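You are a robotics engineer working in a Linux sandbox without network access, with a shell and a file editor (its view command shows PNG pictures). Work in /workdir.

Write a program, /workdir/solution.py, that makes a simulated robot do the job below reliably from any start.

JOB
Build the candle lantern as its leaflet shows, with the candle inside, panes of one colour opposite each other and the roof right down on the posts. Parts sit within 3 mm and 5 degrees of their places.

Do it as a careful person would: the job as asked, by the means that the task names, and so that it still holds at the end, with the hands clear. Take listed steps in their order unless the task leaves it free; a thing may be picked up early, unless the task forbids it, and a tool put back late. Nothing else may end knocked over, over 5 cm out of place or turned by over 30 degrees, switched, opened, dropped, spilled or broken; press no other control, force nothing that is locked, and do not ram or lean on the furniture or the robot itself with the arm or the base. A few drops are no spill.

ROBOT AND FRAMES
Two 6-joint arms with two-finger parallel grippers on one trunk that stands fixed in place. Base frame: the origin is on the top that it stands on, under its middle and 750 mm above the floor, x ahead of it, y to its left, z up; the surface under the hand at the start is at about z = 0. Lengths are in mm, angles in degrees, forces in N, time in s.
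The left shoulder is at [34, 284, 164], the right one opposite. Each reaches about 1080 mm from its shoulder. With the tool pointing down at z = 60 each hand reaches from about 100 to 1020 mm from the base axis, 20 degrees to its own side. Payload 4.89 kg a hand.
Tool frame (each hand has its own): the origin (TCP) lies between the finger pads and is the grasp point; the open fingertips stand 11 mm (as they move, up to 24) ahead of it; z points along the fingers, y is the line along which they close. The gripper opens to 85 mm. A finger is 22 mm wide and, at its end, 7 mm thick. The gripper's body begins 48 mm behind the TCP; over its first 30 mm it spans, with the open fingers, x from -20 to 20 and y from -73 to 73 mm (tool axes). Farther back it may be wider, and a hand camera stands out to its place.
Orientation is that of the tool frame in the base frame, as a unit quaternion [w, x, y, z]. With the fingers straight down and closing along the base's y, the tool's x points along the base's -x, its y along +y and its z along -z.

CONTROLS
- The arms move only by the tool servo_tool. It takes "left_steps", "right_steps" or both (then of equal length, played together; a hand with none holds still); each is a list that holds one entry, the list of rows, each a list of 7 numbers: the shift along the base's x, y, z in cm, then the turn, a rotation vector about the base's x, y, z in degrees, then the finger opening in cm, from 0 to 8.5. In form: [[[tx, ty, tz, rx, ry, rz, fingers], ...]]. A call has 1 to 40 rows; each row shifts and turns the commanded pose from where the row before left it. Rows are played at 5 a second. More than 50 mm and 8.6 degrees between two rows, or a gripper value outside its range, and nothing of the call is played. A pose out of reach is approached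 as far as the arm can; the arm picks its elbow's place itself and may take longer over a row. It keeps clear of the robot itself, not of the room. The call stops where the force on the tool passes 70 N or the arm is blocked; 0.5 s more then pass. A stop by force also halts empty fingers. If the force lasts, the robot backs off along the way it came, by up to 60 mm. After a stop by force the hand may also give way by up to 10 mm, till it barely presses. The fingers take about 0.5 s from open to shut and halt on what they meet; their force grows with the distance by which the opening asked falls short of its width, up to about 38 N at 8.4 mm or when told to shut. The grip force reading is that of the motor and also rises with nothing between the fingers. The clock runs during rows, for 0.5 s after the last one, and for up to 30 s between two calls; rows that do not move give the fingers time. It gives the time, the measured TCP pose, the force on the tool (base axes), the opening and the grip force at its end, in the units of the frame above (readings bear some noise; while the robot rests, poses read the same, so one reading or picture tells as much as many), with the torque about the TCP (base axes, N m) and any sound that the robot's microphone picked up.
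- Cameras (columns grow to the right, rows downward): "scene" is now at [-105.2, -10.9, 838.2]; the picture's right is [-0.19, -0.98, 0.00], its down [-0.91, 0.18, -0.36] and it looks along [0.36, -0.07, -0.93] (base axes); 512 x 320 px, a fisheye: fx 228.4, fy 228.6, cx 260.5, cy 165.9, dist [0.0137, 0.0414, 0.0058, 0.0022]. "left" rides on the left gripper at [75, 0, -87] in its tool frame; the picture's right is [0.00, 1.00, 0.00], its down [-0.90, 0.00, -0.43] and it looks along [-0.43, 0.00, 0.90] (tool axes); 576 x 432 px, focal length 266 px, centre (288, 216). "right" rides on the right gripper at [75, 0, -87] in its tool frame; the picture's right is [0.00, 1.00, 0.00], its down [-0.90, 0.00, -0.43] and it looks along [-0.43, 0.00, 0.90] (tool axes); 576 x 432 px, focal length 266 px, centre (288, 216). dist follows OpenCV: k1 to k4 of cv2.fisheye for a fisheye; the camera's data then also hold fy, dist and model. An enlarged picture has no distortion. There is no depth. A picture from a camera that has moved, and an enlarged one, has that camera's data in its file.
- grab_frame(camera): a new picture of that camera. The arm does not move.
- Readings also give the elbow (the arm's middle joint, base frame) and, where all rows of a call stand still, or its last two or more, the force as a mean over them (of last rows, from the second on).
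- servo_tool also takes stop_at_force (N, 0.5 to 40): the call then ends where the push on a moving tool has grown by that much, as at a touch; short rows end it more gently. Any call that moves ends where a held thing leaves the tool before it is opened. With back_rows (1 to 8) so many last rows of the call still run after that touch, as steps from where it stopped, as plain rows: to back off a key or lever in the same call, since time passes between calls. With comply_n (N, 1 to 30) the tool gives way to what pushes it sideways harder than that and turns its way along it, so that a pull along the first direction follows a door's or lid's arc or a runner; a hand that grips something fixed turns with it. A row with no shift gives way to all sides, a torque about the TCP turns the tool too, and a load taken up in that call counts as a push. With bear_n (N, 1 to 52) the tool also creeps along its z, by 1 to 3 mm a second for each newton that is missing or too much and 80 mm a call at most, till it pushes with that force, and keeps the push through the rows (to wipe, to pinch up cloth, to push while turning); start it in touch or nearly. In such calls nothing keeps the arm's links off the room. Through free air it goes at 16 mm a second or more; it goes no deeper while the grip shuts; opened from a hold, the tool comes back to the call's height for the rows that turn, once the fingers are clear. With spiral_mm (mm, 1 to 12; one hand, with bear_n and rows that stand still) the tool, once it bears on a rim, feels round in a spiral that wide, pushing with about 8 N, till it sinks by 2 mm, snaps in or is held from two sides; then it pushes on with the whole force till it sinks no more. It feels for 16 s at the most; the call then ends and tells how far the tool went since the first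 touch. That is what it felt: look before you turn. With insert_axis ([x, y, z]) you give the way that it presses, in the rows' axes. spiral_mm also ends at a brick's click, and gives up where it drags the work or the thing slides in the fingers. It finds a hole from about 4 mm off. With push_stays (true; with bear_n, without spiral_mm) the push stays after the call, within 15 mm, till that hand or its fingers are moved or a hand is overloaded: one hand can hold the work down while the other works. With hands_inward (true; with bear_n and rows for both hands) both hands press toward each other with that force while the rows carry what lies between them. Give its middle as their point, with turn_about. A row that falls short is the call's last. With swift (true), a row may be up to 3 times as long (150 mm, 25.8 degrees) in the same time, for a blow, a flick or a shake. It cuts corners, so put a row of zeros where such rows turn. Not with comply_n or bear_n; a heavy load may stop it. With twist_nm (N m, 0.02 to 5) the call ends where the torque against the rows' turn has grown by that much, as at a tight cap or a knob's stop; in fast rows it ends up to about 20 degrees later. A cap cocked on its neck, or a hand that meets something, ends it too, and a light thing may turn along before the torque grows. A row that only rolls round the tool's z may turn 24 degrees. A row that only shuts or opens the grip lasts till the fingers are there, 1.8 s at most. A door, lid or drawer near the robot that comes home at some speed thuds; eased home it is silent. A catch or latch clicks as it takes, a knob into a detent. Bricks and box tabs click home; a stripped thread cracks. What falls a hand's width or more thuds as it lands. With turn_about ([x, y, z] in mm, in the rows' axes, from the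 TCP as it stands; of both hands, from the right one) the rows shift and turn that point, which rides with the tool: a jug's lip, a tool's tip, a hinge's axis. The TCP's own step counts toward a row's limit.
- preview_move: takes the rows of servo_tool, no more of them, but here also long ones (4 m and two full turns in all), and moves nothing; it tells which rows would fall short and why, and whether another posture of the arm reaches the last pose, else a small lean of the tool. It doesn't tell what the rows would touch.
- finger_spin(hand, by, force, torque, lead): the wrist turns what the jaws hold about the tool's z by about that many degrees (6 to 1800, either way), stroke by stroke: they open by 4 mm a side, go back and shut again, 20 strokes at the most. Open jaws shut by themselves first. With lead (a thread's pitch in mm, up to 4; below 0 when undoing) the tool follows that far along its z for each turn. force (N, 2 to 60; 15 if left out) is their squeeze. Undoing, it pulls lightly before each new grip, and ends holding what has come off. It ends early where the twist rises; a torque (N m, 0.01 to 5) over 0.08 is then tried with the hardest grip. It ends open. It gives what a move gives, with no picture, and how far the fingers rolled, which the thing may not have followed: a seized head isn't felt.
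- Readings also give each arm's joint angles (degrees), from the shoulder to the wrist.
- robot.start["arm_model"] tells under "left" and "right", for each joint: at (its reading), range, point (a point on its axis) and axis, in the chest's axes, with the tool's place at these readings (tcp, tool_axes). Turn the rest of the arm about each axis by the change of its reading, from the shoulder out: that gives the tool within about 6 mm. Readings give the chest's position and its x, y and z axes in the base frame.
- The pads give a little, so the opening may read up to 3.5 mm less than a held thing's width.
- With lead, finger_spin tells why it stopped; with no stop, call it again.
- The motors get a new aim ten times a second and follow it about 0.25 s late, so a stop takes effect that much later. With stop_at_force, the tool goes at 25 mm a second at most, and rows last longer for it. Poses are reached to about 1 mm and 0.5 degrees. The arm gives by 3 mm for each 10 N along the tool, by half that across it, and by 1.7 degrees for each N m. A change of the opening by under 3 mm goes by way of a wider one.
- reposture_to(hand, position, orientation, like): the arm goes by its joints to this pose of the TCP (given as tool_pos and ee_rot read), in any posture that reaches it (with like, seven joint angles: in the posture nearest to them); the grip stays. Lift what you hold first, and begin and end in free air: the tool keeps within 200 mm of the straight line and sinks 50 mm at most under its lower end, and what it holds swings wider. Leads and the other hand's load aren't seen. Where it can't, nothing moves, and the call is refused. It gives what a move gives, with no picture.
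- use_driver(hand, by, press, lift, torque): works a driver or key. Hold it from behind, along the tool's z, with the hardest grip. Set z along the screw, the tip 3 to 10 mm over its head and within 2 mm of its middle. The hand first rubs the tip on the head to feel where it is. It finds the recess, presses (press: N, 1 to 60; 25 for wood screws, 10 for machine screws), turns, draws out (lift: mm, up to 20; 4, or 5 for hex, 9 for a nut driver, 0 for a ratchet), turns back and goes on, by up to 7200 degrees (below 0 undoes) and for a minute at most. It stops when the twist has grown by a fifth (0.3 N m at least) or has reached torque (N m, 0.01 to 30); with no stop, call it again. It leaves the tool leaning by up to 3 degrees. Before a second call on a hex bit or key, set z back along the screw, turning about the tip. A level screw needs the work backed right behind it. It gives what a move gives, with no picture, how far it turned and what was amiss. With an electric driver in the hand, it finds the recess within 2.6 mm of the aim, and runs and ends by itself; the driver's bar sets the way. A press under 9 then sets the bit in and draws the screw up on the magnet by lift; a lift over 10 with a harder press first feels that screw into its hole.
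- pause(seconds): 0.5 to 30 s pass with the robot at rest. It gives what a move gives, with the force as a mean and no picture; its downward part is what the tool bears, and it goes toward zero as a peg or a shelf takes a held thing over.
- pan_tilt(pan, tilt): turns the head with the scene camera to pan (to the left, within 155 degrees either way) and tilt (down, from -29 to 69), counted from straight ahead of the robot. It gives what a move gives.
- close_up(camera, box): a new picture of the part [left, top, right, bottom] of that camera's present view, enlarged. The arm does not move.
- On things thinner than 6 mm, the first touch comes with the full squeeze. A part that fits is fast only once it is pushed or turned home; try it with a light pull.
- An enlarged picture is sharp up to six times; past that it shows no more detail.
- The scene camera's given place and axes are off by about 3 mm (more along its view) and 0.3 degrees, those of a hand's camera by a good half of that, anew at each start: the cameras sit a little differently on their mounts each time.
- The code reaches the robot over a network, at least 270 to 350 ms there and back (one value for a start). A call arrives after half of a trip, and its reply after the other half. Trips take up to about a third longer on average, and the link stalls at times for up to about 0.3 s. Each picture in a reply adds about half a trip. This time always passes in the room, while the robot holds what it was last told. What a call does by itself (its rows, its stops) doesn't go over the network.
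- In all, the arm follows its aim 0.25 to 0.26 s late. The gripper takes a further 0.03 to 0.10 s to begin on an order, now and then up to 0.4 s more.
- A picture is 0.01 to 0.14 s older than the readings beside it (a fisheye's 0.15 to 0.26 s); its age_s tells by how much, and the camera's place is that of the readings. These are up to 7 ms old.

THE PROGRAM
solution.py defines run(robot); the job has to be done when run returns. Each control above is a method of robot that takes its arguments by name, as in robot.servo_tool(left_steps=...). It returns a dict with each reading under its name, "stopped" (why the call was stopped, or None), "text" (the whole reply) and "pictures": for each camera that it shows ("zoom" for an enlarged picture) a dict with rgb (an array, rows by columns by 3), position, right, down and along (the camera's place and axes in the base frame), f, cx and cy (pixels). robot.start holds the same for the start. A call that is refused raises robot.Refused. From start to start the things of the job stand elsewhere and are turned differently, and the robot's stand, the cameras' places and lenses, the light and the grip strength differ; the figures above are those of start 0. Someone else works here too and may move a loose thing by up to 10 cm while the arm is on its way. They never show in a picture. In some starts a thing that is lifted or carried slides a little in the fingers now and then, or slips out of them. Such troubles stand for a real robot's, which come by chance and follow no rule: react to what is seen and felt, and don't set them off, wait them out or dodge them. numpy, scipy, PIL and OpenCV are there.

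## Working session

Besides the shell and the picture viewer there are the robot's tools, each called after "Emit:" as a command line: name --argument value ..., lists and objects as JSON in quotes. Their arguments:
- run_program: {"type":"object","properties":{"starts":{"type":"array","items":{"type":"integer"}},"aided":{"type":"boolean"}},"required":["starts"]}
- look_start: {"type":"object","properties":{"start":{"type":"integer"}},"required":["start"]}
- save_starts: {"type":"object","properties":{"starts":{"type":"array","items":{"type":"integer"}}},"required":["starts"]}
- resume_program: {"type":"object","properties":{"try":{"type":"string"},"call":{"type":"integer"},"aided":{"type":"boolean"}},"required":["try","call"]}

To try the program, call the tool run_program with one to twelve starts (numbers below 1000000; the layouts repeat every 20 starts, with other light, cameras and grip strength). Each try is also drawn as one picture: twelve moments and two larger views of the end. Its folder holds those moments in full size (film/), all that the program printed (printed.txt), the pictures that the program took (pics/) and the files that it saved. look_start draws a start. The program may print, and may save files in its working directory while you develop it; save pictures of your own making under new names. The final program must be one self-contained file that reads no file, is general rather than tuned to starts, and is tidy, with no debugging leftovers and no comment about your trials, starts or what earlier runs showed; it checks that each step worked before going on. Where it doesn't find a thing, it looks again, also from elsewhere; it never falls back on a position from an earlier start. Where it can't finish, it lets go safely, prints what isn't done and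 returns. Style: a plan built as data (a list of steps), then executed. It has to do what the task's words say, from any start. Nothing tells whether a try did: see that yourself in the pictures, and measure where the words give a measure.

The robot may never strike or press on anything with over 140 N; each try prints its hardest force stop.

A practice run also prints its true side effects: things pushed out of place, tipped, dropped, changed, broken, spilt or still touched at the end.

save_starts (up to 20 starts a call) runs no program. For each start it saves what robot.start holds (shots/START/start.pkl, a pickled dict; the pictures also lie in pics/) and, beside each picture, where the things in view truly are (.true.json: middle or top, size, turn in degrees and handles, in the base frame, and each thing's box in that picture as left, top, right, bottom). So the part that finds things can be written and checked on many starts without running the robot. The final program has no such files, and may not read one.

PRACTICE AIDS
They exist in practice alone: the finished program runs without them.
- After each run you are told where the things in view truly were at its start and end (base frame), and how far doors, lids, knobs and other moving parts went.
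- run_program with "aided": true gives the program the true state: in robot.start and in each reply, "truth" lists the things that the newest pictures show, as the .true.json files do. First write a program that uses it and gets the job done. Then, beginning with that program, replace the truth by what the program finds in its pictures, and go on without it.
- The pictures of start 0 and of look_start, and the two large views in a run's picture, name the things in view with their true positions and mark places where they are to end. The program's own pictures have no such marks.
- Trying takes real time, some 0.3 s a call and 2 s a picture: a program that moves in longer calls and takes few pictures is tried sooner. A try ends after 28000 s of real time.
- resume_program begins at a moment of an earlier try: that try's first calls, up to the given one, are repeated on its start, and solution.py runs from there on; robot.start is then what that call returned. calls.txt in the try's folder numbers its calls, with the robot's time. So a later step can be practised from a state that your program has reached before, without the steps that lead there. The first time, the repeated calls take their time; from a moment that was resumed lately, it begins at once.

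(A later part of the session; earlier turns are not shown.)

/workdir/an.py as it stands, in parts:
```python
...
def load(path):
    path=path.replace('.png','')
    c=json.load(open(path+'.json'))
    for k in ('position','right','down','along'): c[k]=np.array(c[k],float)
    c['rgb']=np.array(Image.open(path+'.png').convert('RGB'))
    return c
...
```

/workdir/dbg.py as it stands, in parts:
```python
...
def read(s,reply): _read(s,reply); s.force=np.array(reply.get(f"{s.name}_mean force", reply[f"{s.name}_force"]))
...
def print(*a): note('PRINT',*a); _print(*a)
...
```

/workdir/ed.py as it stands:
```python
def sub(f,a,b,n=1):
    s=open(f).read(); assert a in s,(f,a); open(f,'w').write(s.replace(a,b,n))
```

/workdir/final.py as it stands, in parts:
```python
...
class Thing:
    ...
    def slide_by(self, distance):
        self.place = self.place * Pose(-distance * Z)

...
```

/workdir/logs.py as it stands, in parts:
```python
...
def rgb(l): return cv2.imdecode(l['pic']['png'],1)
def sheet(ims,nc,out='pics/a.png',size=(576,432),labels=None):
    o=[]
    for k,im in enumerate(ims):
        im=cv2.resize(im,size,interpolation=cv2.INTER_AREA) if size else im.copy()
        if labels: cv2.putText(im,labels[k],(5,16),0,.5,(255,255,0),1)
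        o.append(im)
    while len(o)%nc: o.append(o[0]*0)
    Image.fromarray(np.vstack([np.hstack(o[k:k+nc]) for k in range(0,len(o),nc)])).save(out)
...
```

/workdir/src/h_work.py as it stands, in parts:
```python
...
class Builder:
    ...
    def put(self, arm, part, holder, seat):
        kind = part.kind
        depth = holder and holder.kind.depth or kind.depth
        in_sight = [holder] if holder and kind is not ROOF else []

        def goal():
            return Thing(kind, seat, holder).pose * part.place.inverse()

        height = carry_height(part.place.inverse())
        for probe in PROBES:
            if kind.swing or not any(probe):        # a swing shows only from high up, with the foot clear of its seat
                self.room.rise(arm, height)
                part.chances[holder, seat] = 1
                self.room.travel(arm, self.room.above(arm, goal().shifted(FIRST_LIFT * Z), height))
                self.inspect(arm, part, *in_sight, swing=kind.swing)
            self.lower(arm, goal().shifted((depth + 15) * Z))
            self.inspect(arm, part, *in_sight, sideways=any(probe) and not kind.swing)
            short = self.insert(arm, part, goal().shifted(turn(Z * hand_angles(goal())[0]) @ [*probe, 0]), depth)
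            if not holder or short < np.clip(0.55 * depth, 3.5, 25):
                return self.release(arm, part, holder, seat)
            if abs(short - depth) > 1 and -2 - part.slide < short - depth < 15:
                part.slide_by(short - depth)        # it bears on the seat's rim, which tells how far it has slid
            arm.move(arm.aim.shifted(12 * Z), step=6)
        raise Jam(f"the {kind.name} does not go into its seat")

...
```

```bash
cd /workdir; python3 - <<'E'
from ed import sub
sub('src/h_work.py',"""            if abs(short - depth) > 1 and -2 - part.slide < short - depth < 15:
                part.slide_by(short - depth)        # it bears on the seat's rim, which tells how far it has slid
""","""            if -8 - part.slide < short - depth < 15:    # it bears on the seat's rim, which tells how far it has slid
                part.slide_by(max(short - depth, -part.slide))
""")
E
cat x_fall.py; cat x_fall2.py; cat fn.sh; ./mk.sh x_fall2.py
```

```text
# test: each pane is let go once above the rack
DROPPED=set(); RNG=[]
_lift0=Builder.lift
def lift0(b,arm,part):
    _lift0(b,arm,part)
    if part.kind is not PANE or CTX['step'] in DROPPED: return
    DROPPED.add(CTX['step'])
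    if not RNG: RNG.append(np.random.default_rng(int(abs(b.robot.start['left_force'][0])*1000+b.robot.start['left_tool_pos'][0]*10)))
    rng=RNG[0]
    if rng.random()<0.25:
        b.room.rise(arm,250); g=arm.aim.shifted([*rng.uniform(0,40,2),0]); b.room.go_if_clear(arm,Pose(g.p,turn(Z*rng.uniform(-30,30))@g.R))
    else:
        b.room.rise(arm,arm.aim.p[2]+rng.uniform(10,125))
        arm.move(arm.aim.nudged([0,rng.uniform(-2,2),0,rng.choice([-1,1])*rng.uniform(2,4),0,rng.uniform(-2,2)]))
    arm.set_fingers(30); arm.move(arm.aim.shifted(40*Z),rest=4); arm.set_fingers(0)
    raise Trouble('DROP')
Builder.lift=lift0
# test: each pane is let go once above the rack
DROPPED=set(); RNG=[]
_lift0=Builder.lift
def lift0(b,arm,part):
    _lift0(b,arm,part)
    if part.kind is not PANE or CTX['step'] in DROPPED: return
    DROPPED.add(CTX['step'])
    if not RNG: RNG.append(np.random.default_rng(int(abs(b.robot.start['left_force'][0])*1000+b.robot.start['left_tool_pos'][0]*10)))
    rng=RNG[0]
    if rng.random()<0.25:
        b.room.rise(arm,250); g=arm.aim.shifted([*rng.uniform(0,40,2),0]); b.room.go_if_clear(arm,Pose(g.p,turn(Z*rng.uniform(-30,30))@g.R))
    else:
        b.room.rise(arm,arm.aim.p[2]+rng.uniform(10,125))
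        arm.move(arm.aim.nudged([0,rng.uniform(-2,2),0,rng.choice([-1,1])*rng.uniform(2,4),0,rng.uniform(-2,2)]))
    arm.set_fingers(30); arm.move(arm.aim.shifted(40*Z),rest=4); arm.set_fingers(0)
    raise Trouble('DROP')
Builder.lift=lift0
_insp=Builder.inspect
def insp(b,arm,part,*a,**k):
    _insp(b,arm,part,*a,**k)
    if CTX['tag']=='lift' and CTX['step'].startswith(('candle','post 2','post 3','blue pane 1','roof')): part.slide_by(15); note('FAKE')
Builder.inspect=insp
for d in runs/$1*; do echo "== $d"; grep -E "BEST|seek|picked|passed|PRINT|STOPPED|JAM|Error|confirm  pane" $d/notes.txt | sed 's/ between the posts//; s/ t=[0-9]*//; s/ moved None None//' | cut -c1-${2:-150}; done
 1628 10224 83470 final.py
```

Emit:
run_program --starts '[304,344,347]' --aided true

```text
start 304: the program ran to its end; ended at 373 s after 281 calls; force stops 0; side effects: none; picture: runs/062_start304/film.png
truly, at the start (base frame, mm): lantern base middle [367.0, -112.0, 14.0], turned -26.0 degrees; lantern post middle [444.0, 103.0, 69.0], turned -66.0 degrees; lantern post middle [420.0, 158.0, 69.0], turned -66.0 degrees; lantern post middle [365.0, 133.0, 69.0], turned -66.0 degrees; lantern post middle [390.0, 78.0, 69.0], turned -66.0 degrees; lantern pane middle [331.0, -300.0, 56.0], turned -96.0 degrees; lantern pane middle [379.0, -305.0, 56.0], turned -96.0 degrees; lantern pane middle [475.0, -315.0, 56.0], turned -96.0 degrees; lantern pane middle [427.0, -310.0, 56.0], turned -96.0 degrees; lantern candle middle [240.0, -192.0, 28.0], turned -146.0 degrees; lantern roof middle [231.0, 112.0, 32.0], turned -84.0 degrees; wick rod middle [419.0, 316.0, 71.0], turned 90.0 degrees; post block middle [405.0, 118.0, 14.0], turned -66.0 degrees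; wick rod middle [363.0, 318.0, 71.0], turned 90.0 degrees; pane block middle [403.0, -307.0, 13.0], turned -96.0 degrees; wick rod middle [417.0, 372.0, 71.0], turned 90.0 degrees
truly, at the end (base frame, mm): lantern base middle [367.0, -112.0, 14.0], turned -26.0 degrees; lantern post middle [445.0, 103.0, 69.0], turned -66.0 degrees; lantern post middle [420.0, 158.0, 69.0], turned -66.0 degrees; lantern post middle [363.0, -16.0, 60.0], turned -106.0 degrees; lantern post middle [390.0, 78.0, 69.0], turned -66.0 degrees; lantern pane middle [331.0, -300.0, 56.0], turned -96.0 degrees; lantern pane middle [379.0, -305.0, 56.0], turned -96.0 degrees; lantern pane middle [475.0, -315.0, 56.0], turned -96.0 degrees; lantern pane middle [427.0, -310.0, 56.0], turned -96.0 degrees; lantern candle middle [366.0, -111.0, 51.0], turned -137.0 degrees; lantern roof middle [231.0, 112.0, 32.0], turned -84.0 degrees; wick rod middle [419.0, 316.0, 71.0], turned 90.0 degrees; wick rod middle [417.0, 372.0, 71.0], turned 90.0 degrees; wick rod middle [363.0, 318.0, 71.0], turned 90.0 degrees; wick rod middle [361.0, 372.0, 71.0], turned 90.0 degrees; rod block middle [390.0, 345.0, 20.0], turned -90.0 degrees
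post 1 into a corner socket: the left arm stopped short: stopped in row 10 (left hand): the held thing left the tool; the commanded pose is now the measured one
post 1 into a corner socket: the right arm stopped short: stopped in row 7 (right hand): the arm was blocked (forearm on something outside); the commanded pose is now the measured one
post 1 into a corner socket: the right arm stopped short: stopped in row 7 (right hand): the arm was blocked (forearm on something outside); the commanded pose is now the measured one
post 1 into a corner socket: the right arm stopped short: stopped in row 7 (right hand): the arm was blocked (forearm on something outside); the commanded pose is now the measured one
post 1 into a corner socket: the right arm stopped short: stopped in row 7 (right hand): the arm was blocked (forearm on something outside); the commanded pose is now the measured one
post 1 into a corner socket: the right arm stopped short: stopped in row 7 (right hand): the arm was blocked (forearm on something outside); the commanded pose is now the measured one
post 1 into a corner socket: the right arm stopped short: stopped in row 7 (right hand): the arm was blocked (forearm on something outside); the commanded pose is now the measured one
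post 1 into a corner socket: the right arm stopped short: stopped in row 7 (right hand): the arm was blocked (forearm on something outside); the commanded pose is now the measured one
Giving up, as it failed 8 times. Not done: post 1 into a corner socket; post 2 into a corner socket; post 3 into a corner socket; post 4 into a corner socket; amber pane 1 between the posts; amber pane 2 between the posts; blue pane 1 between the posts; blue pane 2 between the posts; roof down on the posts

start 344: the program ran to its end; ended at 1137 s after 754 calls; force stops 0; side effects: none; picture: runs/062_start344/film.png
truly, at the start (base frame, mm): lantern base middle [366.0, -112.0, 14.0], turned -26.0 degrees; lantern post middle [445.0, 103.0, 69.0], turned -66.0 degrees; lantern post middle [420.0, 157.0, 69.0], turned -66.0 degrees; lantern post middle [365.0, 133.0, 69.0], turned -66.0 degrees; lantern post middle [390.0, 78.0, 69.0], turned -66.0 degrees; lantern pane middle [331.0, -300.0, 56.0], turned -96.0 degrees; lantern pane middle [379.0, -305.0, 56.0], turned -96.0 degrees; lantern pane middle [475.0, -315.0, 56.0], turned -96.0 degrees; lantern pane middle [427.0, -310.0, 56.0], turned -96.0 degrees; lantern candle middle [240.0, -192.0, 28.0], turned -146.0 degrees; lantern roof middle [231.0, 112.0, 32.0], turned -84.0 degrees; pane block middle [403.0, -308.0, 13.0], turned -96.0 degrees; wick rod middle [419.0, 316.0, 71.0], turned 90.0 degrees; wick rod middle [417.0, 372.0, 71.0], turned 90.0 degrees; lantern leaflet middle [643.0, -101.0, 133.0], turned -88.0 degrees; post block middle [405.0, 118.0, 14.0], turned -66.0 degrees
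truly, at the end (base frame, mm): lantern base middle [366.0, -112.0, 14.0], turned -26.0 degrees; lantern post middle [385.0, -165.0, 69.0], turned -116.0 degrees; lantern post middle [313.0, -130.0, 69.0], turned -117.0 degrees; lantern post middle [348.0, -58.0, 69.0], turned -116.0 degrees; lantern post middle [420.0, -93.0, 69.0], turned -116.0 degrees; lantern pane middle [384.0, -76.0, 76.0], turned 154.0 degrees; lantern pane middle [331.0, -93.0, 76.0], turned -116.0 degrees; lantern pane middle [349.0, -148.0, 76.0], turned -26.0 degrees; lantern pane middle [402.0, -129.0, 76.0], turned -116.0 degrees; lantern candle middle [366.0, -111.0, 51.0], turned -161.0 degrees; lantern roof middle [367.0, -111.0, 152.0], turned -116.0 degrees; rod block middle [390.0, 345.0, 20.0], turned -90.0 degrees; pane block middle [402.0, -319.0, 13.0], turned -96.0 degrees; lantern leaflet middle [643.0, -101.0, 133.0], turned -88.0 degrees; post block middle [405.0, 118.0, 14.0], turned -66.0 degrees; thumb nut middle [270.0, 370.0, 8.0], turned 90.0 degrees
amber pane 1 between the posts: DROP
amber pane 2 between the posts: DROP
blue pane 1 between the posts: DROP
blue pane 2 between the posts: DROP
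The lantern is built.

start 347: the program ran to its end; ended at 1186 s after 793 calls; force stops 0; side effects: none; picture: runs/062_start347/film.png
truly, at the start (base frame, mm): lantern base middle [284.0, -32.0, 14.0], turned 49.0 degrees; lantern post middle [413.0, 101.0, 69.0], turned -112.0 degrees; lantern post middle [436.0, 156.0, 69.0], turned -112.0 degrees; lantern post middle [380.0, 179.0, 69.0], turned -112.0 degrees; lantern post middle [358.0, 123.0, 69.0], turned -112.0 degrees; lantern pane middle [288.0, -209.0, 56.0], turned -125.0 degrees; lantern pane middle [328.0, -237.0, 56.0], turned -125.0 degrees; lantern pane middle [407.0, -292.0, 56.0], turned -125.0 degrees; lantern pane middle [367.0, -264.0, 56.0], turned -125.0 degrees; lantern candle middle [160.0, -69.0, 28.0], turned -28.0 degrees; lantern roof middle [143.0, 151.0, 32.0], turned -58.0 degrees; lantern leaflet middle [585.0, -56.0, 133.0], turned -92.0 degrees; pane block middle [348.0, -251.0, 13.0], turned -125.0 degrees; post block middle [397.0, 140.0, 14.0], turned -112.0 degrees; wick rod middle [369.0, 416.0, 71.0], turned 90.0 degrees; wick rod middle [367.0, 472.0, 71.0], turned 90.0 degrees
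truly, at the end (base frame, mm): lantern base middle [284.0, -32.0, 14.0], turned 49.0 degrees; lantern post middle [289.0, -88.0, 69.0], turned -131.0 degrees; lantern post middle [341.0, -28.0, 69.0], turned -131.0 degrees; lantern post middle [280.0, 25.0, 69.0], turned -131.0 degrees; lantern post middle [228.0, -36.0, 69.0], turned -131.0 degrees; lantern pane middle [311.0, -1.0, 76.0], turned -40.0 degrees; lantern pane middle [449.0, -22.0, 2.0], turned 179.0 degrees; lantern pane middle [259.0, -62.0, 76.0], turned 139.0 degrees; lantern pane middle [367.0, -265.0, 56.0], turned -125.0 degrees; lantern candle middle [285.0, -32.0, 51.0], turned -51.0 degrees; lantern roof middle [143.0, 151.0, 32.0], turned -58.0 degrees; wick rod middle [369.0, 416.0, 71.0], turned 90.0 degrees; wick rod middle [313.0, 418.0, 71.0], turned 90.0 degrees; wick rod middle [367.0, 472.0, 71.0], turned 90.0 degrees; wick rod middle [311.0, 472.0, 71.0], turned 90.0 degrees; pane block middle [348.0, -251.0, 13.0], turned -125.0 degrees
amber pane 1 between the posts: DROP
amber pane 2 between the posts: DROP
blue pane 1 between the posts: DROP
blue pane 1 between the posts: the right hand met something on its way down
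blue pane 1 between the posts: the right hand met something on its way down
blue pane 1 between the posts: the right hand met something on its way down
blue pane 1 between the posts: the fingers missed the fallen pane
blue pane 1 between the posts: the fingers missed the fallen pane
blue pane 1 between the posts: the fingers missed the fallen pane
blue pane 1 between the posts: the fingers missed the fallen pane
Giving up, as it failed 8 times. Not done: blue pane 1 between the posts; blue pane 2 between the posts; roof down on the posts
```

View /workdir/runs/062_start304/film.png

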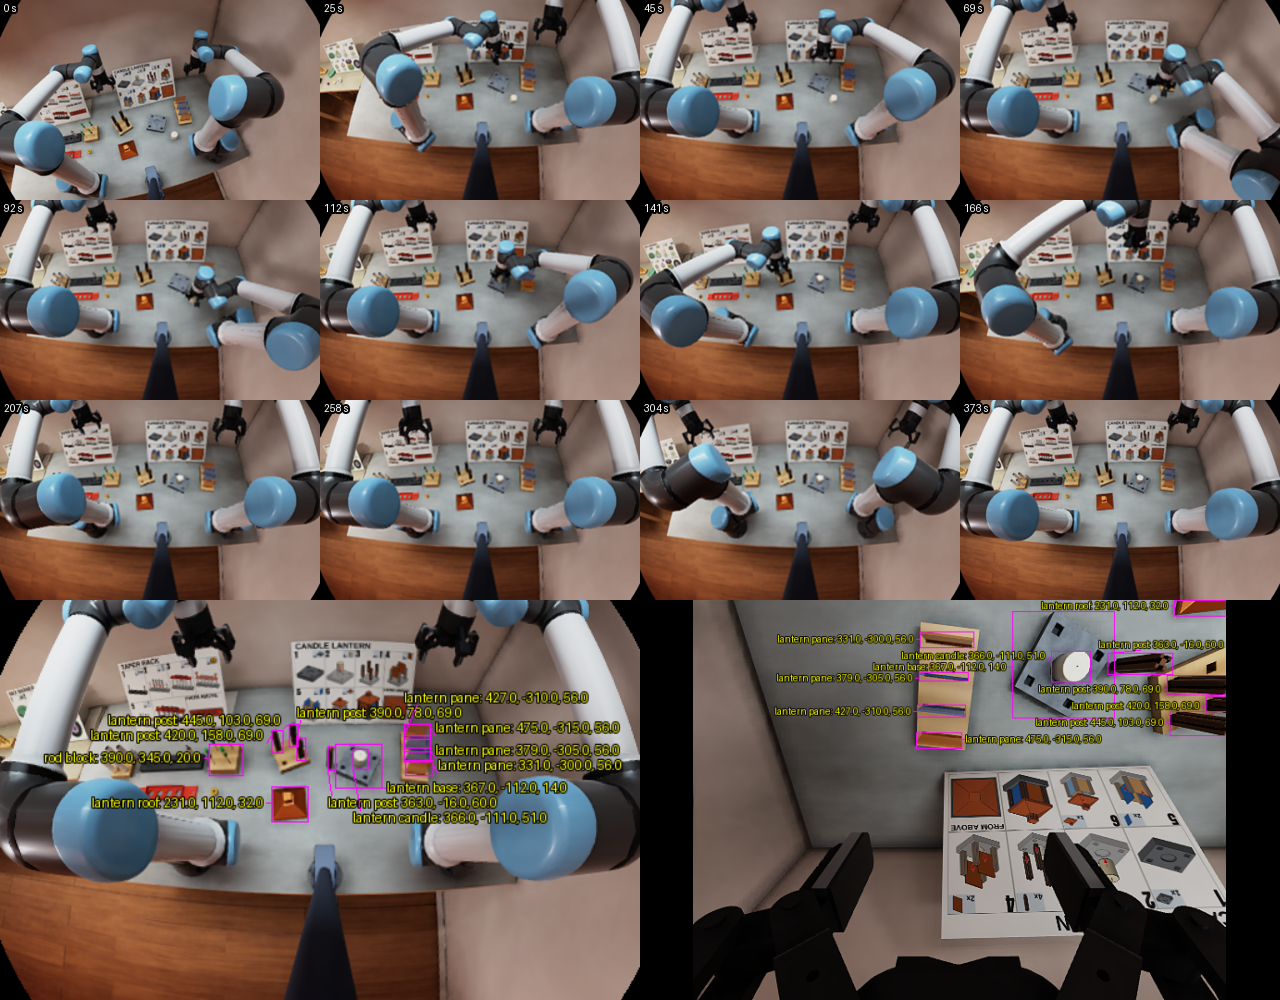

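```bash
cd /workdir; cut -c1-260 runs/062_start304/notes.txt | head -32; cat src/e_room.py
```

```text
[2 t=12] survey [-644.  736.] [('base', [366.0, -111.0], -26), ('lock', [403.0, 118.0], 24), ('rack', [403.0, -310.0], 84), ('ndle', [237.0, -192.0], -6), ('roof', [230.0, 113.0], 6)] ['a', 'b', 'b', 'a']
[5 t=41] cal left [0.1 0.8 1. ] [0.98, 1.0, 1.0, 0.98] [-0.6  0.5  0. ] yaw -0.4 tilt 0
[8 t=64] cal right [ 0.7  2.4 -0.2] [1.0, 1.0, 1.0, 1.0] [-0.6  0.3  0. ] yaw -0.4 tilt 0
[8 t=64] TAKE candle right [ 236.9 -192.3] [-6. -0.  0.] h 38.0
[9 t=69]  track take andle [1.0, 1.0] 89 moved 3.3 err [ 0.3 -0.4 -0.5] yaw -0.0 tilt 0
[10 t=79]  confirm andle 0.6 0.4
[11 t=85]  confirm andle 0.6 0.6
[12 t=89]  slideL candle lean 0 true [ 0.2  0.2 -0.4] tilt 0 fit [ 0. -1.] 1.0 used [0. 0.] w 39.4
[12 t=89] FAKE
[13 t=99]  slide candle lean 0 true [-0.2 -0.1 -0.6] tilt 0 fit [-0.  -0.9] 0.8 used [ 0. -0.] w 39.4
[13 t=99]  track put base [1.0, 1.0] 52 moved 0.1 err [-0.6  0.5  0. ] yaw -0.4 tilt 0
[14 t=110]  slide candle lean 0 true [-0.7  0.2 -0.5] tilt 0 fit [-0.  -0.6] 1.0 used [ 0. -0.] w 39.4
[14 t=110]  track put base [0.9, 0.88] 80 moved 0.2 err [-0.6  0.8  0. ] yaw -0.5 tilt 0
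[14 t=121]  insert candle [-0.4  0.2  0. ] [0.  0.3 0.6]
[15 t=128]  track check base [0.99, 0.99] 100 moved 0.2 err [-0.8  0.7  0. ] yaw -0.4 tilt 0
[15 t=128]  check candle 1.0 [-0.6  0.5  1.5] err [ 0.2 -0.4 -0.5] yaw -0.0 tilt 0
[15 t=133] TAKE post left [363.7 133.5] [24. -0.  0.] h 100.0
[16 t=136]  track take block [0.97, 0.96] 529 moved 1.8 err [ 0.1 -0.2  0. ] yaw 0.1 tilt 0
[17 t=144]  confirm block 1.0 0.1
[18 t=151]  confirm block 0.9 0.3
[19 t=155]  slideL post lean 0 true [0.4 0.1 0.3] tilt 0 fit [ 0.  -0.6] 1.0 used [ 0. -0.] w 18.1
[19 t=161] STOPPED stopped in row 10 (left hand): the held thing left the tool; the commanded pose is now the measured one
[19 t=161] PRINT post 1 into a corner socket: the left arm stopped short: stopped in row 10 (left hand): the held thing left the tool; the commanded pose is now the measured one
[25 t=191] STOPPED stopped in row 7 (right hand): the arm was blocked (forearm on something outside); the commanded pose is now the measured one
[25 t=191] PRINT post 1 into a corner socket: the right arm stopped short: stopped in row 7 (right hand): the arm was blocked (forearm on something outside); the commanded pose is now the measured one
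[31 t=220] STOPPED stopped in row 7 (right hand): the arm was blocked (forearm on something outside); the commanded pose is now the measured one
[31 t=220] PRINT post 1 into a corner socket: the right arm stopped short: stopped in row 7 (right hand): the arm was blocked (forearm on something outside); the commanded pose is now the measured one
[37 t=248] STOPPED stopped in row 7 (right hand): the arm was blocked (forearm on something outside); the commanded pose is now the measured one
[37 t=248] PRINT post 1 into a corner socket: the right arm stopped short: stopped in row 7 (right hand): the arm was blocked (forearm on something outside); the commanded pose is now the measured one
[43 t=276] STOPPED stopped in row 7 (right hand): the arm was blocked (forearm on something outside); the commanded pose is now the measured one
[43 t=276] PRINT post 1 into a corner socket: the right arm stopped short: stopped in row 7 (right hand): the arm was blocked (forearm on something outside); the commanded pose is now the measured one
[49 t=304] STOPPED stopped in row 7 (right hand): the arm was blocked (forearm on something outside); the commanded pose is now the measured one

# ---------------------------------------------------------------- room to move

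CLUTTER_HEIGHT = 140        # whatever else is on the table may be this high, and twice that well beyond the kit
HALF_REACH = 540            # so much room is taken to be ahead of the robot
TRUNK = [Thing(Kind("trunk", (150, 60, 110), 180, [box("robot", 150, 60, 0, 110)]), upright(3, 0)),
         Thing(Kind("mast", (90, 40, 900), 180, [box("robot", 90, 40, 0, 300)]), upright(-65, 0))]
# Places for an idle arm: heading towards the other arm, reach, height.
RESTS = [(0, 400, 400), (-12, 400, 400), (-35, 400, 400), (0, 380, 620), (20, 380, 620), (40, 380, 620),
         (55, 330, 660)]
# Where the robot itself is in the way of a straight lift, the lift leans to one of these sides.
SLANTS = [turn(Z * angle) @ X * 60 for angle in range(0, 360, 45)]


def least_gap(centres, radii, other_centres, other_radii):
    gaps = length(centres[:, :, None] - other_centres[:, None]) - radii[:, None] - other_radii
    return gaps.min((1, 2))


@dataclass(eq=False)
class Leg:
    """Poses of one arm that lie close together, as above a part and at it."""
    arm: Arm
    poses: list
    carried: np.ndarray
    cost: float = 0
    floor: float = CLUTTER_HEIGHT
    part: Thing = None
    note: object = None
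    lift: tuple = None          # its start, its height and the balls of the loaded hand


class Room:
    """What is known to be free, and ways through it."""

    def __init__(self, robot):
        self.robot = robot
        self.arms = left, right = [Arm(robot, "left"), Arm(robot, "right")]
        self.base, block, rack = Thing(BASE), Thing(BLOCK), Thing(RACK)
        self.kit = [self.base, block, rack, Thing(CANDLE), Thing(ROOF)]
        self.kit += [Thing(POST, seat, block) for seat in BLOCK_SOCKETS]
        self.kit += [Thing(PANE, seat, rack) for seat in RACK_SLOTS]
        centres, radii = zip(*(arm.balls([arm.pose], hand_balls(arm.opening))[:2] for arm in self.arms))
        centres, radii = np.hstack(centres)[0], np.hstack(radii)
        self.front = max(HALF_REACH, (centres[:, 0] + radii).max())
        self.sides = [min(right.foot[1] - 120, (centres[:, 1] - radii).min() - 10),
                      max(left.foot[1] + 120, (centres[:, 1] + radii).max() + 10)]

    @property
    def things(self):
        return [thing for thing in self.kit if thing.found]

    def held(self, arm):
        return next((thing for thing in self.kit if thing.on is arm), None)

    def nearest_foot(self, thing):
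        """The level vector to the thing from the nearer of the arms' feet."""
        return min(((thing.pose.p - arm.foot) * [1, 1, 0] for arm in self.arms), key=length)

    def other(self, arm):
        return self.arms[arm is self.arms[0]]

    @staticmethod
    def rests(arm):
        return [arm.aim] + [arm.pose_in([-arm.side * heading, reach, z, 0, 0, 0]) for heading, reach, z in RESTS]

    def carried(self, arm):
        """Balls of the hand as it is now, with what it holds."""
        held = self.held(arm)
        return self.hand_with(held.kind, held.place) if held else hand_balls(arm.opening)

    def now(self, arm):
        """What a way for this arm has to allow for: its loaded hand and the other arm's pose."""
        return self.carried(arm), self.other(arm).aim

    @staticmethod
    def hand_with(kind, place):
        balls = kind.balls()
        return np.vstack([hand_balls(kind.width), np.column_stack([place(balls[:, :3]), balls[:, 3]])])

    def gaps(self, arm, poses, carried, floor=CLUTTER_HEIGHT, ignore=None):
        """For each pose the spare room (mm) to the surroundings, and that to the arm itself."""
        centres, radii, link, possible = arm.balls(poses, carried)
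        far = max([thing.pose.p[0] for thing in self.things if not thing.on], default=0)
        x, y, z = np.moveaxis(centres, -1, 0)
        ground = np.select([link <= UPPER, link <= WRIST], [-100, CLUTTER_HEIGHT], floor)
        gaps = [max(self.front, far + 150) - x, y - self.sides[0] - 8, self.sides[1] - y - 8,
                z - ground - CLUTTER_HEIGHT * np.clip((x - far - 120) / 100, 0, 1)]
        gaps += [part.distance(centres) - 8 for part in TRUNK]
        gaps += [thing.distance(centres) - np.where((link > SHOULDER) & (radii > 20), 8, 1)
                 for thing in self.things if thing is not ignore and not isinstance(thing.on, Arm)]
        own = [least_gap(centres[:, near], radii[near], centres[:, far], radii[far]) - spare for near, far, spare
               in ((link <= UPPER, link >= WRIST, 10), (link == FORE, link == HAND, 0))]
        return np.where(possible, [(np.min(gaps, 0) - radii).min(1), np.min(own, 0)], -100)

    def gaps_between(self, arm, poses, carried, other_pose):
        other = self.other(arm)
        return least_gap(*arm.balls(poses, carried)[:2], *other.balls([other_pose], self.carried(other))[:2]) - 5

    def routes(self, arm, start, goal, carried, other_pose, ignore=None):
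        """Clear ways from start to goal. Those that keep well off the robot come first."""
        def gaps(poses):
            outer, own = self.gaps(arm, poses, carried, ignore=ignore)
            return np.array([outer, np.minimum(own, self.gaps_between(arm, poses, carried, other_pose))])

        ends = gaps([start, goal])
        if ends[:, 1].min() < 0:
            return
        needed = np.minimum(ends.min(1) - 1, [0, 30])
        first, last = arm.stance(start), arm.stance(goal)
        top = max(first[2], last[2])
        ways = itertools.chain(
            [[]], ([start.at_height(z), goal.at_height(z)] for z in (top, top + 60)),
            ([arm.pose_in([at[0], reach, max(top, 280) + rise, *(first[3:] + last[3:]) / 2]) for at in stops]
             for rise in (0, 150) for reach in (450, 380, 520) for stops in ([(first + last) / 2], [first, last])),
            ([rest] for rest in self.rests(arm)[1:4]),
            ([arm.pose_in([at[0], 330, max(top, 280), at[3], 0, 0])] for at in (first, last)))
        tight = []
        for way in ways:
            spare = gaps(arm.path(start, way + [goal])).min(1)
            if (spare >= needed).all():
                yield way + [goal]
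            elif (spare >= np.minimum(needed, 0)).all():
                tight.append(way + [goal])
        yield from tight

    def route(self, *ends_and_surroundings):
        return next(self.routes(*ends_and_surroundings), None)

    def tops(self, arm, start, height, carried, other_pose, ignore=None):
        """The upper ends of clear straight ways between the start and that height, the upright one first."""
        @cache
        def spare(top):
            poses = arm.path(start, [top], 20)
            outer, own = self.gaps(arm, poses, carried, 0, ignore).min(1)
            return min(own, self.gaps_between(arm, poses, carried, other_pose).min(), own if top is plumb else outer)

        plumb = start.at_height(max(height, start.p[2]))
        if spare(plumb) >= 0:
            yield plumb
        yield from (top for top in sorted(map(plumb.shifted, SLANTS), key=spare, reverse=True) if spare(top) >= 0)

    def above(self, arm, pose, height):
        """A pose at that height to go down from to this one."""
        return next(self.tops(arm, pose, height, *self.now(arm)), pose.at_height(height))

    def rise(self, arm, *heights):
        """Takes the hand up to the first of the heights that has a clear way, else to the last."""
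        tops = (top for height in heights for top in self.tops(arm, arm.aim, height, *self.now(arm)))
        least = arm.aim.at_height(max(heights[-1], arm.aim.p[2]))
        arm.move(next((top for top in tops if arm.reaches([top])), least), step=25)

    def go_if_clear(self, arm, goal):
        way = next(filter(arm.reaches, self.routes(arm, arm.aim, goal, *self.now(arm))), None)
        return way is not None and arm.move(*way, rest=3)

    def travel(self, arm, goal):
        if not self.go_if_clear(arm, goal):
            raise Trouble(f"no clear way for the {arm.name} arm")

    def spread(self, heading, reach, z, lean):
        """Takes both arms to this stance, as far as there is a clear way."""
        goals = {arm: arm.pose_in([-arm.side * heading, reach, z, 0, lean, 0]) for arm in self.arms}
        for arm in self.arms * 2:
            if arm.aim is not goals[arm]:
                self.go_if_clear(arm, goals[arm])

    def clearing(self, arm, rest):
        """The way by which this arm steps aside, if it has to, and then the other's way to its rest; or None."""
        other = self.other(arm)
        if rest is other.aim:
            return [], []
        for aside in self.rests(arm):
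            second = self.route(other, other.aim, rest, self.carried(other), aside)
            first = [] if aside is arm.aim else second and self.route(arm, arm.aim, aside, *self.now(arm))
            if second and first is not None:
                return first, second
        return None

    def accepts(self, leg, first, second):
        """Whether there is a way to the leg after this clearing, and the robot itself finds it in reach."""
        arm, other = leg.arm, self.other(leg.arm)
        aside, rest = (first or [arm.aim])[-1], (second or [other.aim])[-1]
        third = self.route(arm, aside, leg.poses[0], hand_balls(0), rest)
        if third is None:
            return False
        first, second = arm.path(arm.aim, first, 300, 60), other.path(other.aim, second, 300, 60)
        third = arm.path(aside, third + leg.poses[1:], 150, 45)
        return in_reach(self.robot, {arm: first + [aside] * len(second) + third,
                                     other: [other.aim] * len(first) + second + [rest] * len(third)})

    def joins(self, legs, rest):
        """Whether the loaded hand has a clear way up from each leg and over to the next."""
        legs = [leg for leg in legs if leg.lift]
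        tops = [next(self.tops(leg.arm, *leg.lift, rest, leg.part), None) for leg in legs]
        return all(tops) and all(self.route(leg.arm, start, goal, leg.lift[-1], rest, leg.part)
                                 for leg, start, goal in zip(legs, tops, tops[1:]))

    def choose(self, options):
        """Of these tuples of legs the cheapest that has room, and the clearing for it; or None."""
        rests = {self.other(arm): [pose for pose in self.rests(arm) if pose is arm.aim
                                   or self.gaps(arm, [pose], self.carried(arm))[0, 0] >= 0] for arm in self.arms}

        @cache
        def prices(leg):
            """What it costs to be short of room, for each rest of the other arm."""
            outer, own = self.gaps(leg.arm, leg.poses, leg.carried, leg.floor, leg.part).min(1)
            found = np.full(len(rests[leg.arm]), np.inf)
            for k, rest in enumerate(rests[leg.arm] if min(outer, own) >= 0 else []):
                spare = min(own, self.gaps_between(leg.arm, leg.poses, leg.carried, rest).min())
                if spare >= 0:
                    found[k] = max(0, 40 - spare) + max(0, 4 - outer) + 1.5 * k
            return found

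        clearing = cache(self.clearing)
        accepted = cache(lambda leg, rest: clearing(leg.arm, rest) and self.accepts(leg, *clearing(leg.arm, rest)))
        queue = [(sum(leg.cost for leg in legs), index, -1) for index, legs in enumerate(options)]
        heapq.heapify(queue)
        while queue:
            cost, index, k = heapq.heappop(queue)
            legs = options[index]
            arm = legs[0].arm
            if k < 0:
                if all(np.isfinite(prices(leg)).any() for leg in legs):
                    for k, price in enumerate(sum(prices(leg) for leg in legs)):
                        if np.isfinite(price):
                            heapq.heappush(queue, (cost + price, index, k))
            elif all(accepted(leg, rests[arm][k]) for leg in legs) and self.joins(legs, rests[arm][k]):
                return legs, *clearing(arm, rests[arm][k])
        return None

    def arrange(self, options):
        """Chooses among the tuples of legs and gets the other arm out of the way. Gives the legs, or None."""
        choice = self.choose(options)
        if options and not choice:
            self.spread(*RESTS[0], 0)
            choice = self.choose(options)
        if not choice:
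            return None
        legs, *ways = choice
        for arm, way in zip((legs[0].arm, self.other(legs[0].arm)), ways):
            if way:
                arm.move(*way, rest=3)
        return legs
```

```bash
cd /workdir; ls runs/062_start304/film; grep -n "blocked" runs/062_start304/calls.txt | head -2 | cut -c1-400; sed -n 1,171p src/f_chart.py; cat logs.py; cat fallen_dev.py | head -40
```

```text
00_0s.png
01_25s.png
02_45s.png
03_69s.png
04_92s.png
05_112s.png
06_141s.png
07_166s.png
08_207s.png
09_258s.png
10_304s.png
11_373s.png
# ---------------------------------------------------------------- searching the table

CELL = 4.0
TABLE_X, TABLE_Y = np.arange(-160, 680, CELL), np.arange(-920, 760, CELL)


def ramp(values, none, full):
    return np.clip((values - none) / (full - none), 0, 1)


def tints(view):
    """For each tint, how well each pixel has it, against the picture's middling colour."""
    mixes = cv2.GaussianBlur(view.logs, (0, 0), 0.8) @ np.array([BRIGHT, WARM, RED], np.float32).T
    lit = mixes[::4, ::4][mixes[::4, ::4, 0] > np.log(60)]
    bright, warm, red = np.moveaxis(mixes - (np.median(lit, 0) if len(lit) else 0), -1, 0)
    patch = int(view.f * 45 / view.camera.p[2]) | 1
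    around = cv2.blur(bright, (patch, patch))
    level = cv2.resize(cv2.medianBlur(bright[::patch // 2, ::patch // 2].copy(), 5), bright.shape[::-1])
    return {"slate": ramp(warm, -0.07, -0.14) * ramp(warm, -0.45, -0.3),
            "spot": ramp(around - bright, 0.05, 0.4) * ramp(warm, 0.3, 0.1),
            "wood": ramp(warm, 0.15, 0.3) * ramp(red, 0.65, 0.45) * ramp(bright, -1.1, -0.7),
            "wax": ramp(bright - level, 0.05, 0.3) * ramp(np.abs(warm - 0.08), 0.3, 0.15),
            "dark": ramp(bright, -0.4, -0.9) * ramp(warm, 0.1, 0.3) * ramp(warm, 1.1, 0.9),
            "copper": ramp(red, 0.3, 0.55) * ramp(warm, 0.7, 1.0),
            "bright": bright, "warm": warm}


class Chart:
    """Views laid on level planes over the table, to find things roughly."""

    def __init__(self):
        self.views, self.layers = [], {}

    def add(self, view, arms, held=()):
        """Takes in the view, but for the parts of it that show the robot and what it holds."""
        clear = np.ones(view.size[::-1], np.float32)
        held = [thing for thing in held if view.camera.inverse()(thing.corners)[:, 2].min() > 5]
        for thing in TRUNK + view.hand + held:
            for solid in thing.kind.solids:
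                pixels = np.clip(view.project(thing.pose(solid.corners)), -5000, 5000)
                cv2.fillConvexPoly(clear, cv2.convexHull(pixels.astype(np.int32)), 0)
        for arm in arms:
            centres, radii, link, _ = arm.balls([arm.pose], hand_balls(arm.width))
            depths = view.camera.inverse()(centres[0])[:, 2]
            for pixel, radius, depth in zip(view.project(centres[0]), radii, depths):
                if depth > 180:
                    cv2.circle(clear, tuple(pixel.astype(int)), int(view.f * (radius + 5) / depth), 0, -1)
        self.views.append((view, tints(view), clear))
        self.layers = {}

    def layer(self, tint, z):
        """The mean of the tint on the plane at that height, and by how many views each cell is seen."""
        if (tint, z) not in self.layers:
            total, count = np.zeros((2, len(TABLE_X), len(TABLE_Y)), np.float32)
            for view, shades, clear in self.views:
                lens = np.array([[view.f, 0, view.centre[0]], [0, view.f, view.centre[1]], [0, 0, 1]])
                corner = np.array([TABLE_X[0], TABLE_Y[0], z]) - view.camera.p
                warp = lens @ view.camera.R.T @ np.column_stack([CELL * Y, CELL * X, corner])
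                shade, seen = (cv2.warpPerspective(image, warp, total.shape[::-1], flags=cv2.INTER_LINEAR
                                                   | cv2.WARP_INVERSE_MAP) for image in (shades[tint] * clear, clear))
                total, count = total + shade, count + seen
            self.layers[tint, z] = (total + 0.03) / (count + 0.1), count
        return self.layers[tint, z]

    def places(self, signs, yaws, within=None, count=3):
        """The likeliest poses, with their scores, of something with these signs; within a range of a point."""
        logs = {}
        for name, points in signs.items():
            for z in {round(point[2]) for point in points}:
                shown = self.layer(name.split()[-1], z)[0]
                logs[name, z] = np.log(0.1 + 0.9 * (1 - shown if name.startswith("no ") else shown))
        best, best_yaw = np.zeros((2, len(TABLE_X), len(TABLE_Y)), np.float32)
        for yaw in yaws:
            total = sum(np.roll(logs[name, round(z)], (-round(x / CELL), -round(y / CELL)), (0, 1)) / len(points)
                        for name, points in signs.items() for x, y, z in upright(0, 0, 0, yaw)(points))
            score = np.exp(total / len(signs))
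            best_yaw[score > best], best = yaw, np.maximum(score, best)
        cells = np.dstack(np.meshgrid(TABLE_X, TABLE_Y, indexing="ij"))
        best[(cells[..., 0] < -30) | (cells[..., 0] > 600)] = 0
        if within:
            best[length(cells - within[0][:2]) > within[1]] = 0
        best, found = cv2.GaussianBlur(best, (0, 0), 0.6), []
        for _ in range(count):
            peak = np.unravel_index(best.argmax(), best.shape)
            found.append((upright(*cells[peak], 0, best_yaw[peak]), best[peak]))
            best[length(cells - cells[peak]) < 45] = 0
        return found

    def open_to(self, start, side):
        """How far the table is seen to go on from y = start to that side, up to the crease at a wall."""
        bright, count = self.layer("bright", 0)
        band = (TABLE_X > 100) & (TABLE_X < 400)
        level = np.ma.median(np.ma.array(bright, mask=count < 0.5)[band], axis=0).filled(np.nan)
        crease = np.minimum(np.roll(level, 6), np.roll(level, -6)) - level
        ends = TABLE_Y[~(crease < 0.3) & ((TABLE_Y - start) * side > 0)]
        return min(ends, key=abs, default=start)

    def warmth(self, pane):
        """The middling warmth of a pane's colour, over all views of its face."""
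        points = pane.pose([(x, 0, z) for x in (-24, -8, 8, 24) for z in (30, 45, 60, 75, 88)])
        values = []
        for view, shades, clear in self.views:
            pixels = view.project(points)
            u, v = pixels[view.shows(pixels)].round().astype(int).T
            face = abs(unit(pane.middle - view.camera.p) @ pane.pose.R[:, 1])
            values += list(shades["warm"][v, u][clear[v, u] > 0]) * int(face * 10)
        return np.median(values) if values else np.nan


def signs_of(subject, things):
    """The signs of a thing together with those of what stands on it."""
    riders, signs = [thing for thing in things if thing.on is subject], {}
    for name, points in subject.kind.signs.items():
        for point in points:
            if all(length((rider.place.p - point)[:2]) > 8 for rider in riders):
                signs.setdefault(name, []).append(point)
    for rider in riders:
        for name, points in rider.kind.signs.items():
            signs.setdefault(name, []).extend(rider.place(points))
    return signs


def stains(view, things, colour):
    """For each pixel, from -1 to 1: whether it shows plain ground through a pane of this colour; 0 where unknown."""
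    coarse = np.mgrid[:view.size[1]:3, :view.size[0]:3][::-1] + 1
    stuffs = view.cast(coarse.reshape(2, -1).T, things)[1].reshape(coarse.shape[1:])
    logs = cv2.resize(view.logs, stuffs.shape[::-1], interpolation=cv2.INTER_AREA)
    found = np.zeros(stuffs.shape, np.float32)
    for ground in (stuffs == "table", stuffs == "wood", stuffs == "slate"):
        if ground.any():
            change = logs[ground] - np.median(logs[ground], 0)
            not_copper = 2 * ramp(change @ RED, 0.65, 0.5) - 1
            found[ground] = np.clip(change @ CUES[colour][0] - 1.2, -1, not_copper)
    return cv2.resize(cv2.GaussianBlur(found, (0, 0), 1), view.size)


def likely_panes(views, things, colour, near):
    """Poses of a pane, lying or leaning anyhow near this point, that best cover what is stained in the views."""
    maps, random = [stains(view, things, colour) for view in views], np.random.default_rng(0)
    wide, _, high = PANE.size
    face = np.array([(x, 0, z) for x in np.linspace(-0.43, 0.43, 7) * wide for z in np.linspace(-0.44, 0.44, 9) * high])

    def axes(trials):
        return Rotation.from_euler("ZXY", trials[:, 3:], degrees=True).as_matrix()

    def scores(trials, spread):
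        """The rougher the trials, the less it counts against them that they cover unstained ground too."""
        R, total = axes(trials), 0
        points = trials[:, None, :3] + face @ R.transpose(0, 2, 1)
        for view, stained in zip(views, maps):
            sight = trials[:, :3] - view.camera.p
            area = np.abs((sight * R[:, :, 1]).sum(1)) / length(sight) ** 3
            covered = cv2.remap(stained, view.project(points).astype(np.float32), None, cv2.INTER_LINEAR)
            total += area * np.maximum(covered, -1 / spread).mean(1)
        possible = [points[..., 2].min(1) > -4] + [length(trials[:, :3] - thing.middle) > 12 for thing in things]
        return np.where(np.all(possible, 0), total, -1)

    def leaders(trials, spread, count):
        """The best trials, but no more than a third of them at one place."""
        trials = trials[np.argsort(-scores(trials, spread))[:600]]
        better_nearby = np.tril(length(trials[:, None, :3] - trials[:, :3]) < 40, -1).sum(1)
        return trials[better_nearby < count / 3][:count]

    low, top = [*near[:2] - 160, 0, 0, -90, 0], [*near[:2] + 160, 80, 180, 90, 0]
    trials = leaders(random.uniform(low, top, (30000, 6)), 12, 90)
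    for spread in np.geomspace(12, 1, 24):
        moved = trials[:, None] + random.normal(size=(len(trials), 30, 6)) * np.linspace(0, spread, 30)[:, None]
        best = scores(moved.reshape(-1, 6), spread).reshape(len(trials), -1).argmax(1)
        trials = moved[np.arange(len(trials)), best]
    trials = leaders(trials, 1, 15)
    return [Pose(trial[:3], R) * Pose(-high / 2 * Z) for trial, R in zip(trials, axes(trials))]
import pickle,cv2,numpy as np,glob,re
from PIL import Image
def load(run):
    L=pickle.load(open(run+'/log.pkl','rb'))
    for i,l in enumerate(L): l['i']=i; l['run']=run.split('/')[-1]
    return L
def rgb(l): return cv2.imdecode(l['pic']['png'],1)
def sheet(ims,nc,out='pics/a.png',size=(576,432),labels=None):
    o=[]
    for k,im in enumerate(ims):
        im=cv2.resize(im,size,interpolation=cv2.INTER_AREA) if size else im.copy()
        if labels: cv2.putText(im,labels[k],(5,16),0,.5,(255,255,0),1)
        o.append(im)
    while len(o)%nc: o.append(o[0]*0)
    Image.fromarray(np.vstack([np.hstack(o[k:k+nc]) for k in range(0,len(o),nc)])).save(out)
RUNS=sorted(glob.glob('runs/011_*')+glob.glob('runs/014_*'))
SURVEYS=sorted(r for r in glob.glob('runs/015_*')+glob.glob('runs/016_*') if '36' not in r)
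exec(open('final.py').read())
from logs import *
import time,sys
KINDS={k.name:k for k in (BASE,BLOCK,RACK,CANDLE,POST,PANE,ROOF)}
class FakeArm: pass
def view_of(l):
    a=FakeArm(); a.pose=Pose(*l['tool']); a.mount=Pose(*l['mount']); a.width=l['width']
    return View(dict(l['pic'],rgb=rgb(l)),a)
def things_of(l): return [Thing(KINDS[n],Pose(p,R),None,c) for n,c,p,R,on in l['things'] if n in KINDS]
def draw(im,view,thing,col):
    px=view.project(thing.corners)
    for a,b in [(0,1),(1,2),(2,3),(3,0),(4,5),(5,6),(6,7),(7,4),(0,4),(1,5),(2,6),(3,7)]:
        cv2.line(im,tuple((px[a]*16).astype(int)),tuple((px[b]*16).astype(int)),col,1,cv2.LINE_AA,4)
    return im
def cases(pattern):
    for run in sorted(sum((glob.glob(p) for p in pattern.split(',')),[])):
        L=load(run)
        for (tag,step),G in itertools.groupby(L,lambda l:(l['tag'],l['step'])):
            V=list(G)
            if tag not in('seek','fallen') or (tag=='fallen' and step=='blue'): continue
            lift=[l for l in L[:V[0]['i']] if l['tag']=='lift'][-1]
            known=[t for t,e in zip(things_of(lift),lift['things']) if t.kind is PANE and e[4]!='arm']
            things=[t for t in things_of(V[0]) if t.kind is not PANE or any(length(t.pose.p-k.pose.p)<15 for k in known)]
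            U=[u for l in V for u in l['truth'] if u['name']=='lantern pane']
            u=max(U,key=lambda u:min(length(t.middle-u['centre']) for t in known))
            yield run[-12:-9]+run[-3:]+' '+step[:12]+f" {V[0]['i']}",V,things,step.split()[0],lift['tool'][0],u
```

```bash
cd /workdir; cat > t80.py <<'E'
exec(open('fallen_dev.py').read())
L=load('runs/062_start304')
ims=[np.array(Image.open('runs/062_start304/film/'+f).convert('RGB')) for f in('10_304s.png','03_69s.png')]+[rgb(L[i]) for i in (20,21,22,24)]
sheet(ims,2,size=(640,420))
for i in (20,23,25,26): print(i,L[i]['tag'],[np.round(a[0]) for a in L[i]['arms']])
E
python3 t80.py; grep -n "" runs/062_start304/calls.txt | sed -n '135,142p' | cut -c1-200
```

```text
20 survey [array([351., 286., 431.]), array([ 351., -286.,  432.])]
23 survey [array([479., 371., 401.]), array([ 480., -372.,  401.])]
25 survey [array([479., 371., 401.]), array([ 480., -372.,  401.])]
26 survey [array([350., 287., 429.]), array([ 351., -284.,  429.])]
135:135 193.9 s servo_tool
136:136 195.2 s pan_tilt
137:137 195.6 s preview_move
138:138 198.0 s servo_tool
139:139 198.4 s preview_move
140:140 200.9 s servo_tool
141:141 201.2 s grab_frame
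142:142 201.7 s grab_frame
```

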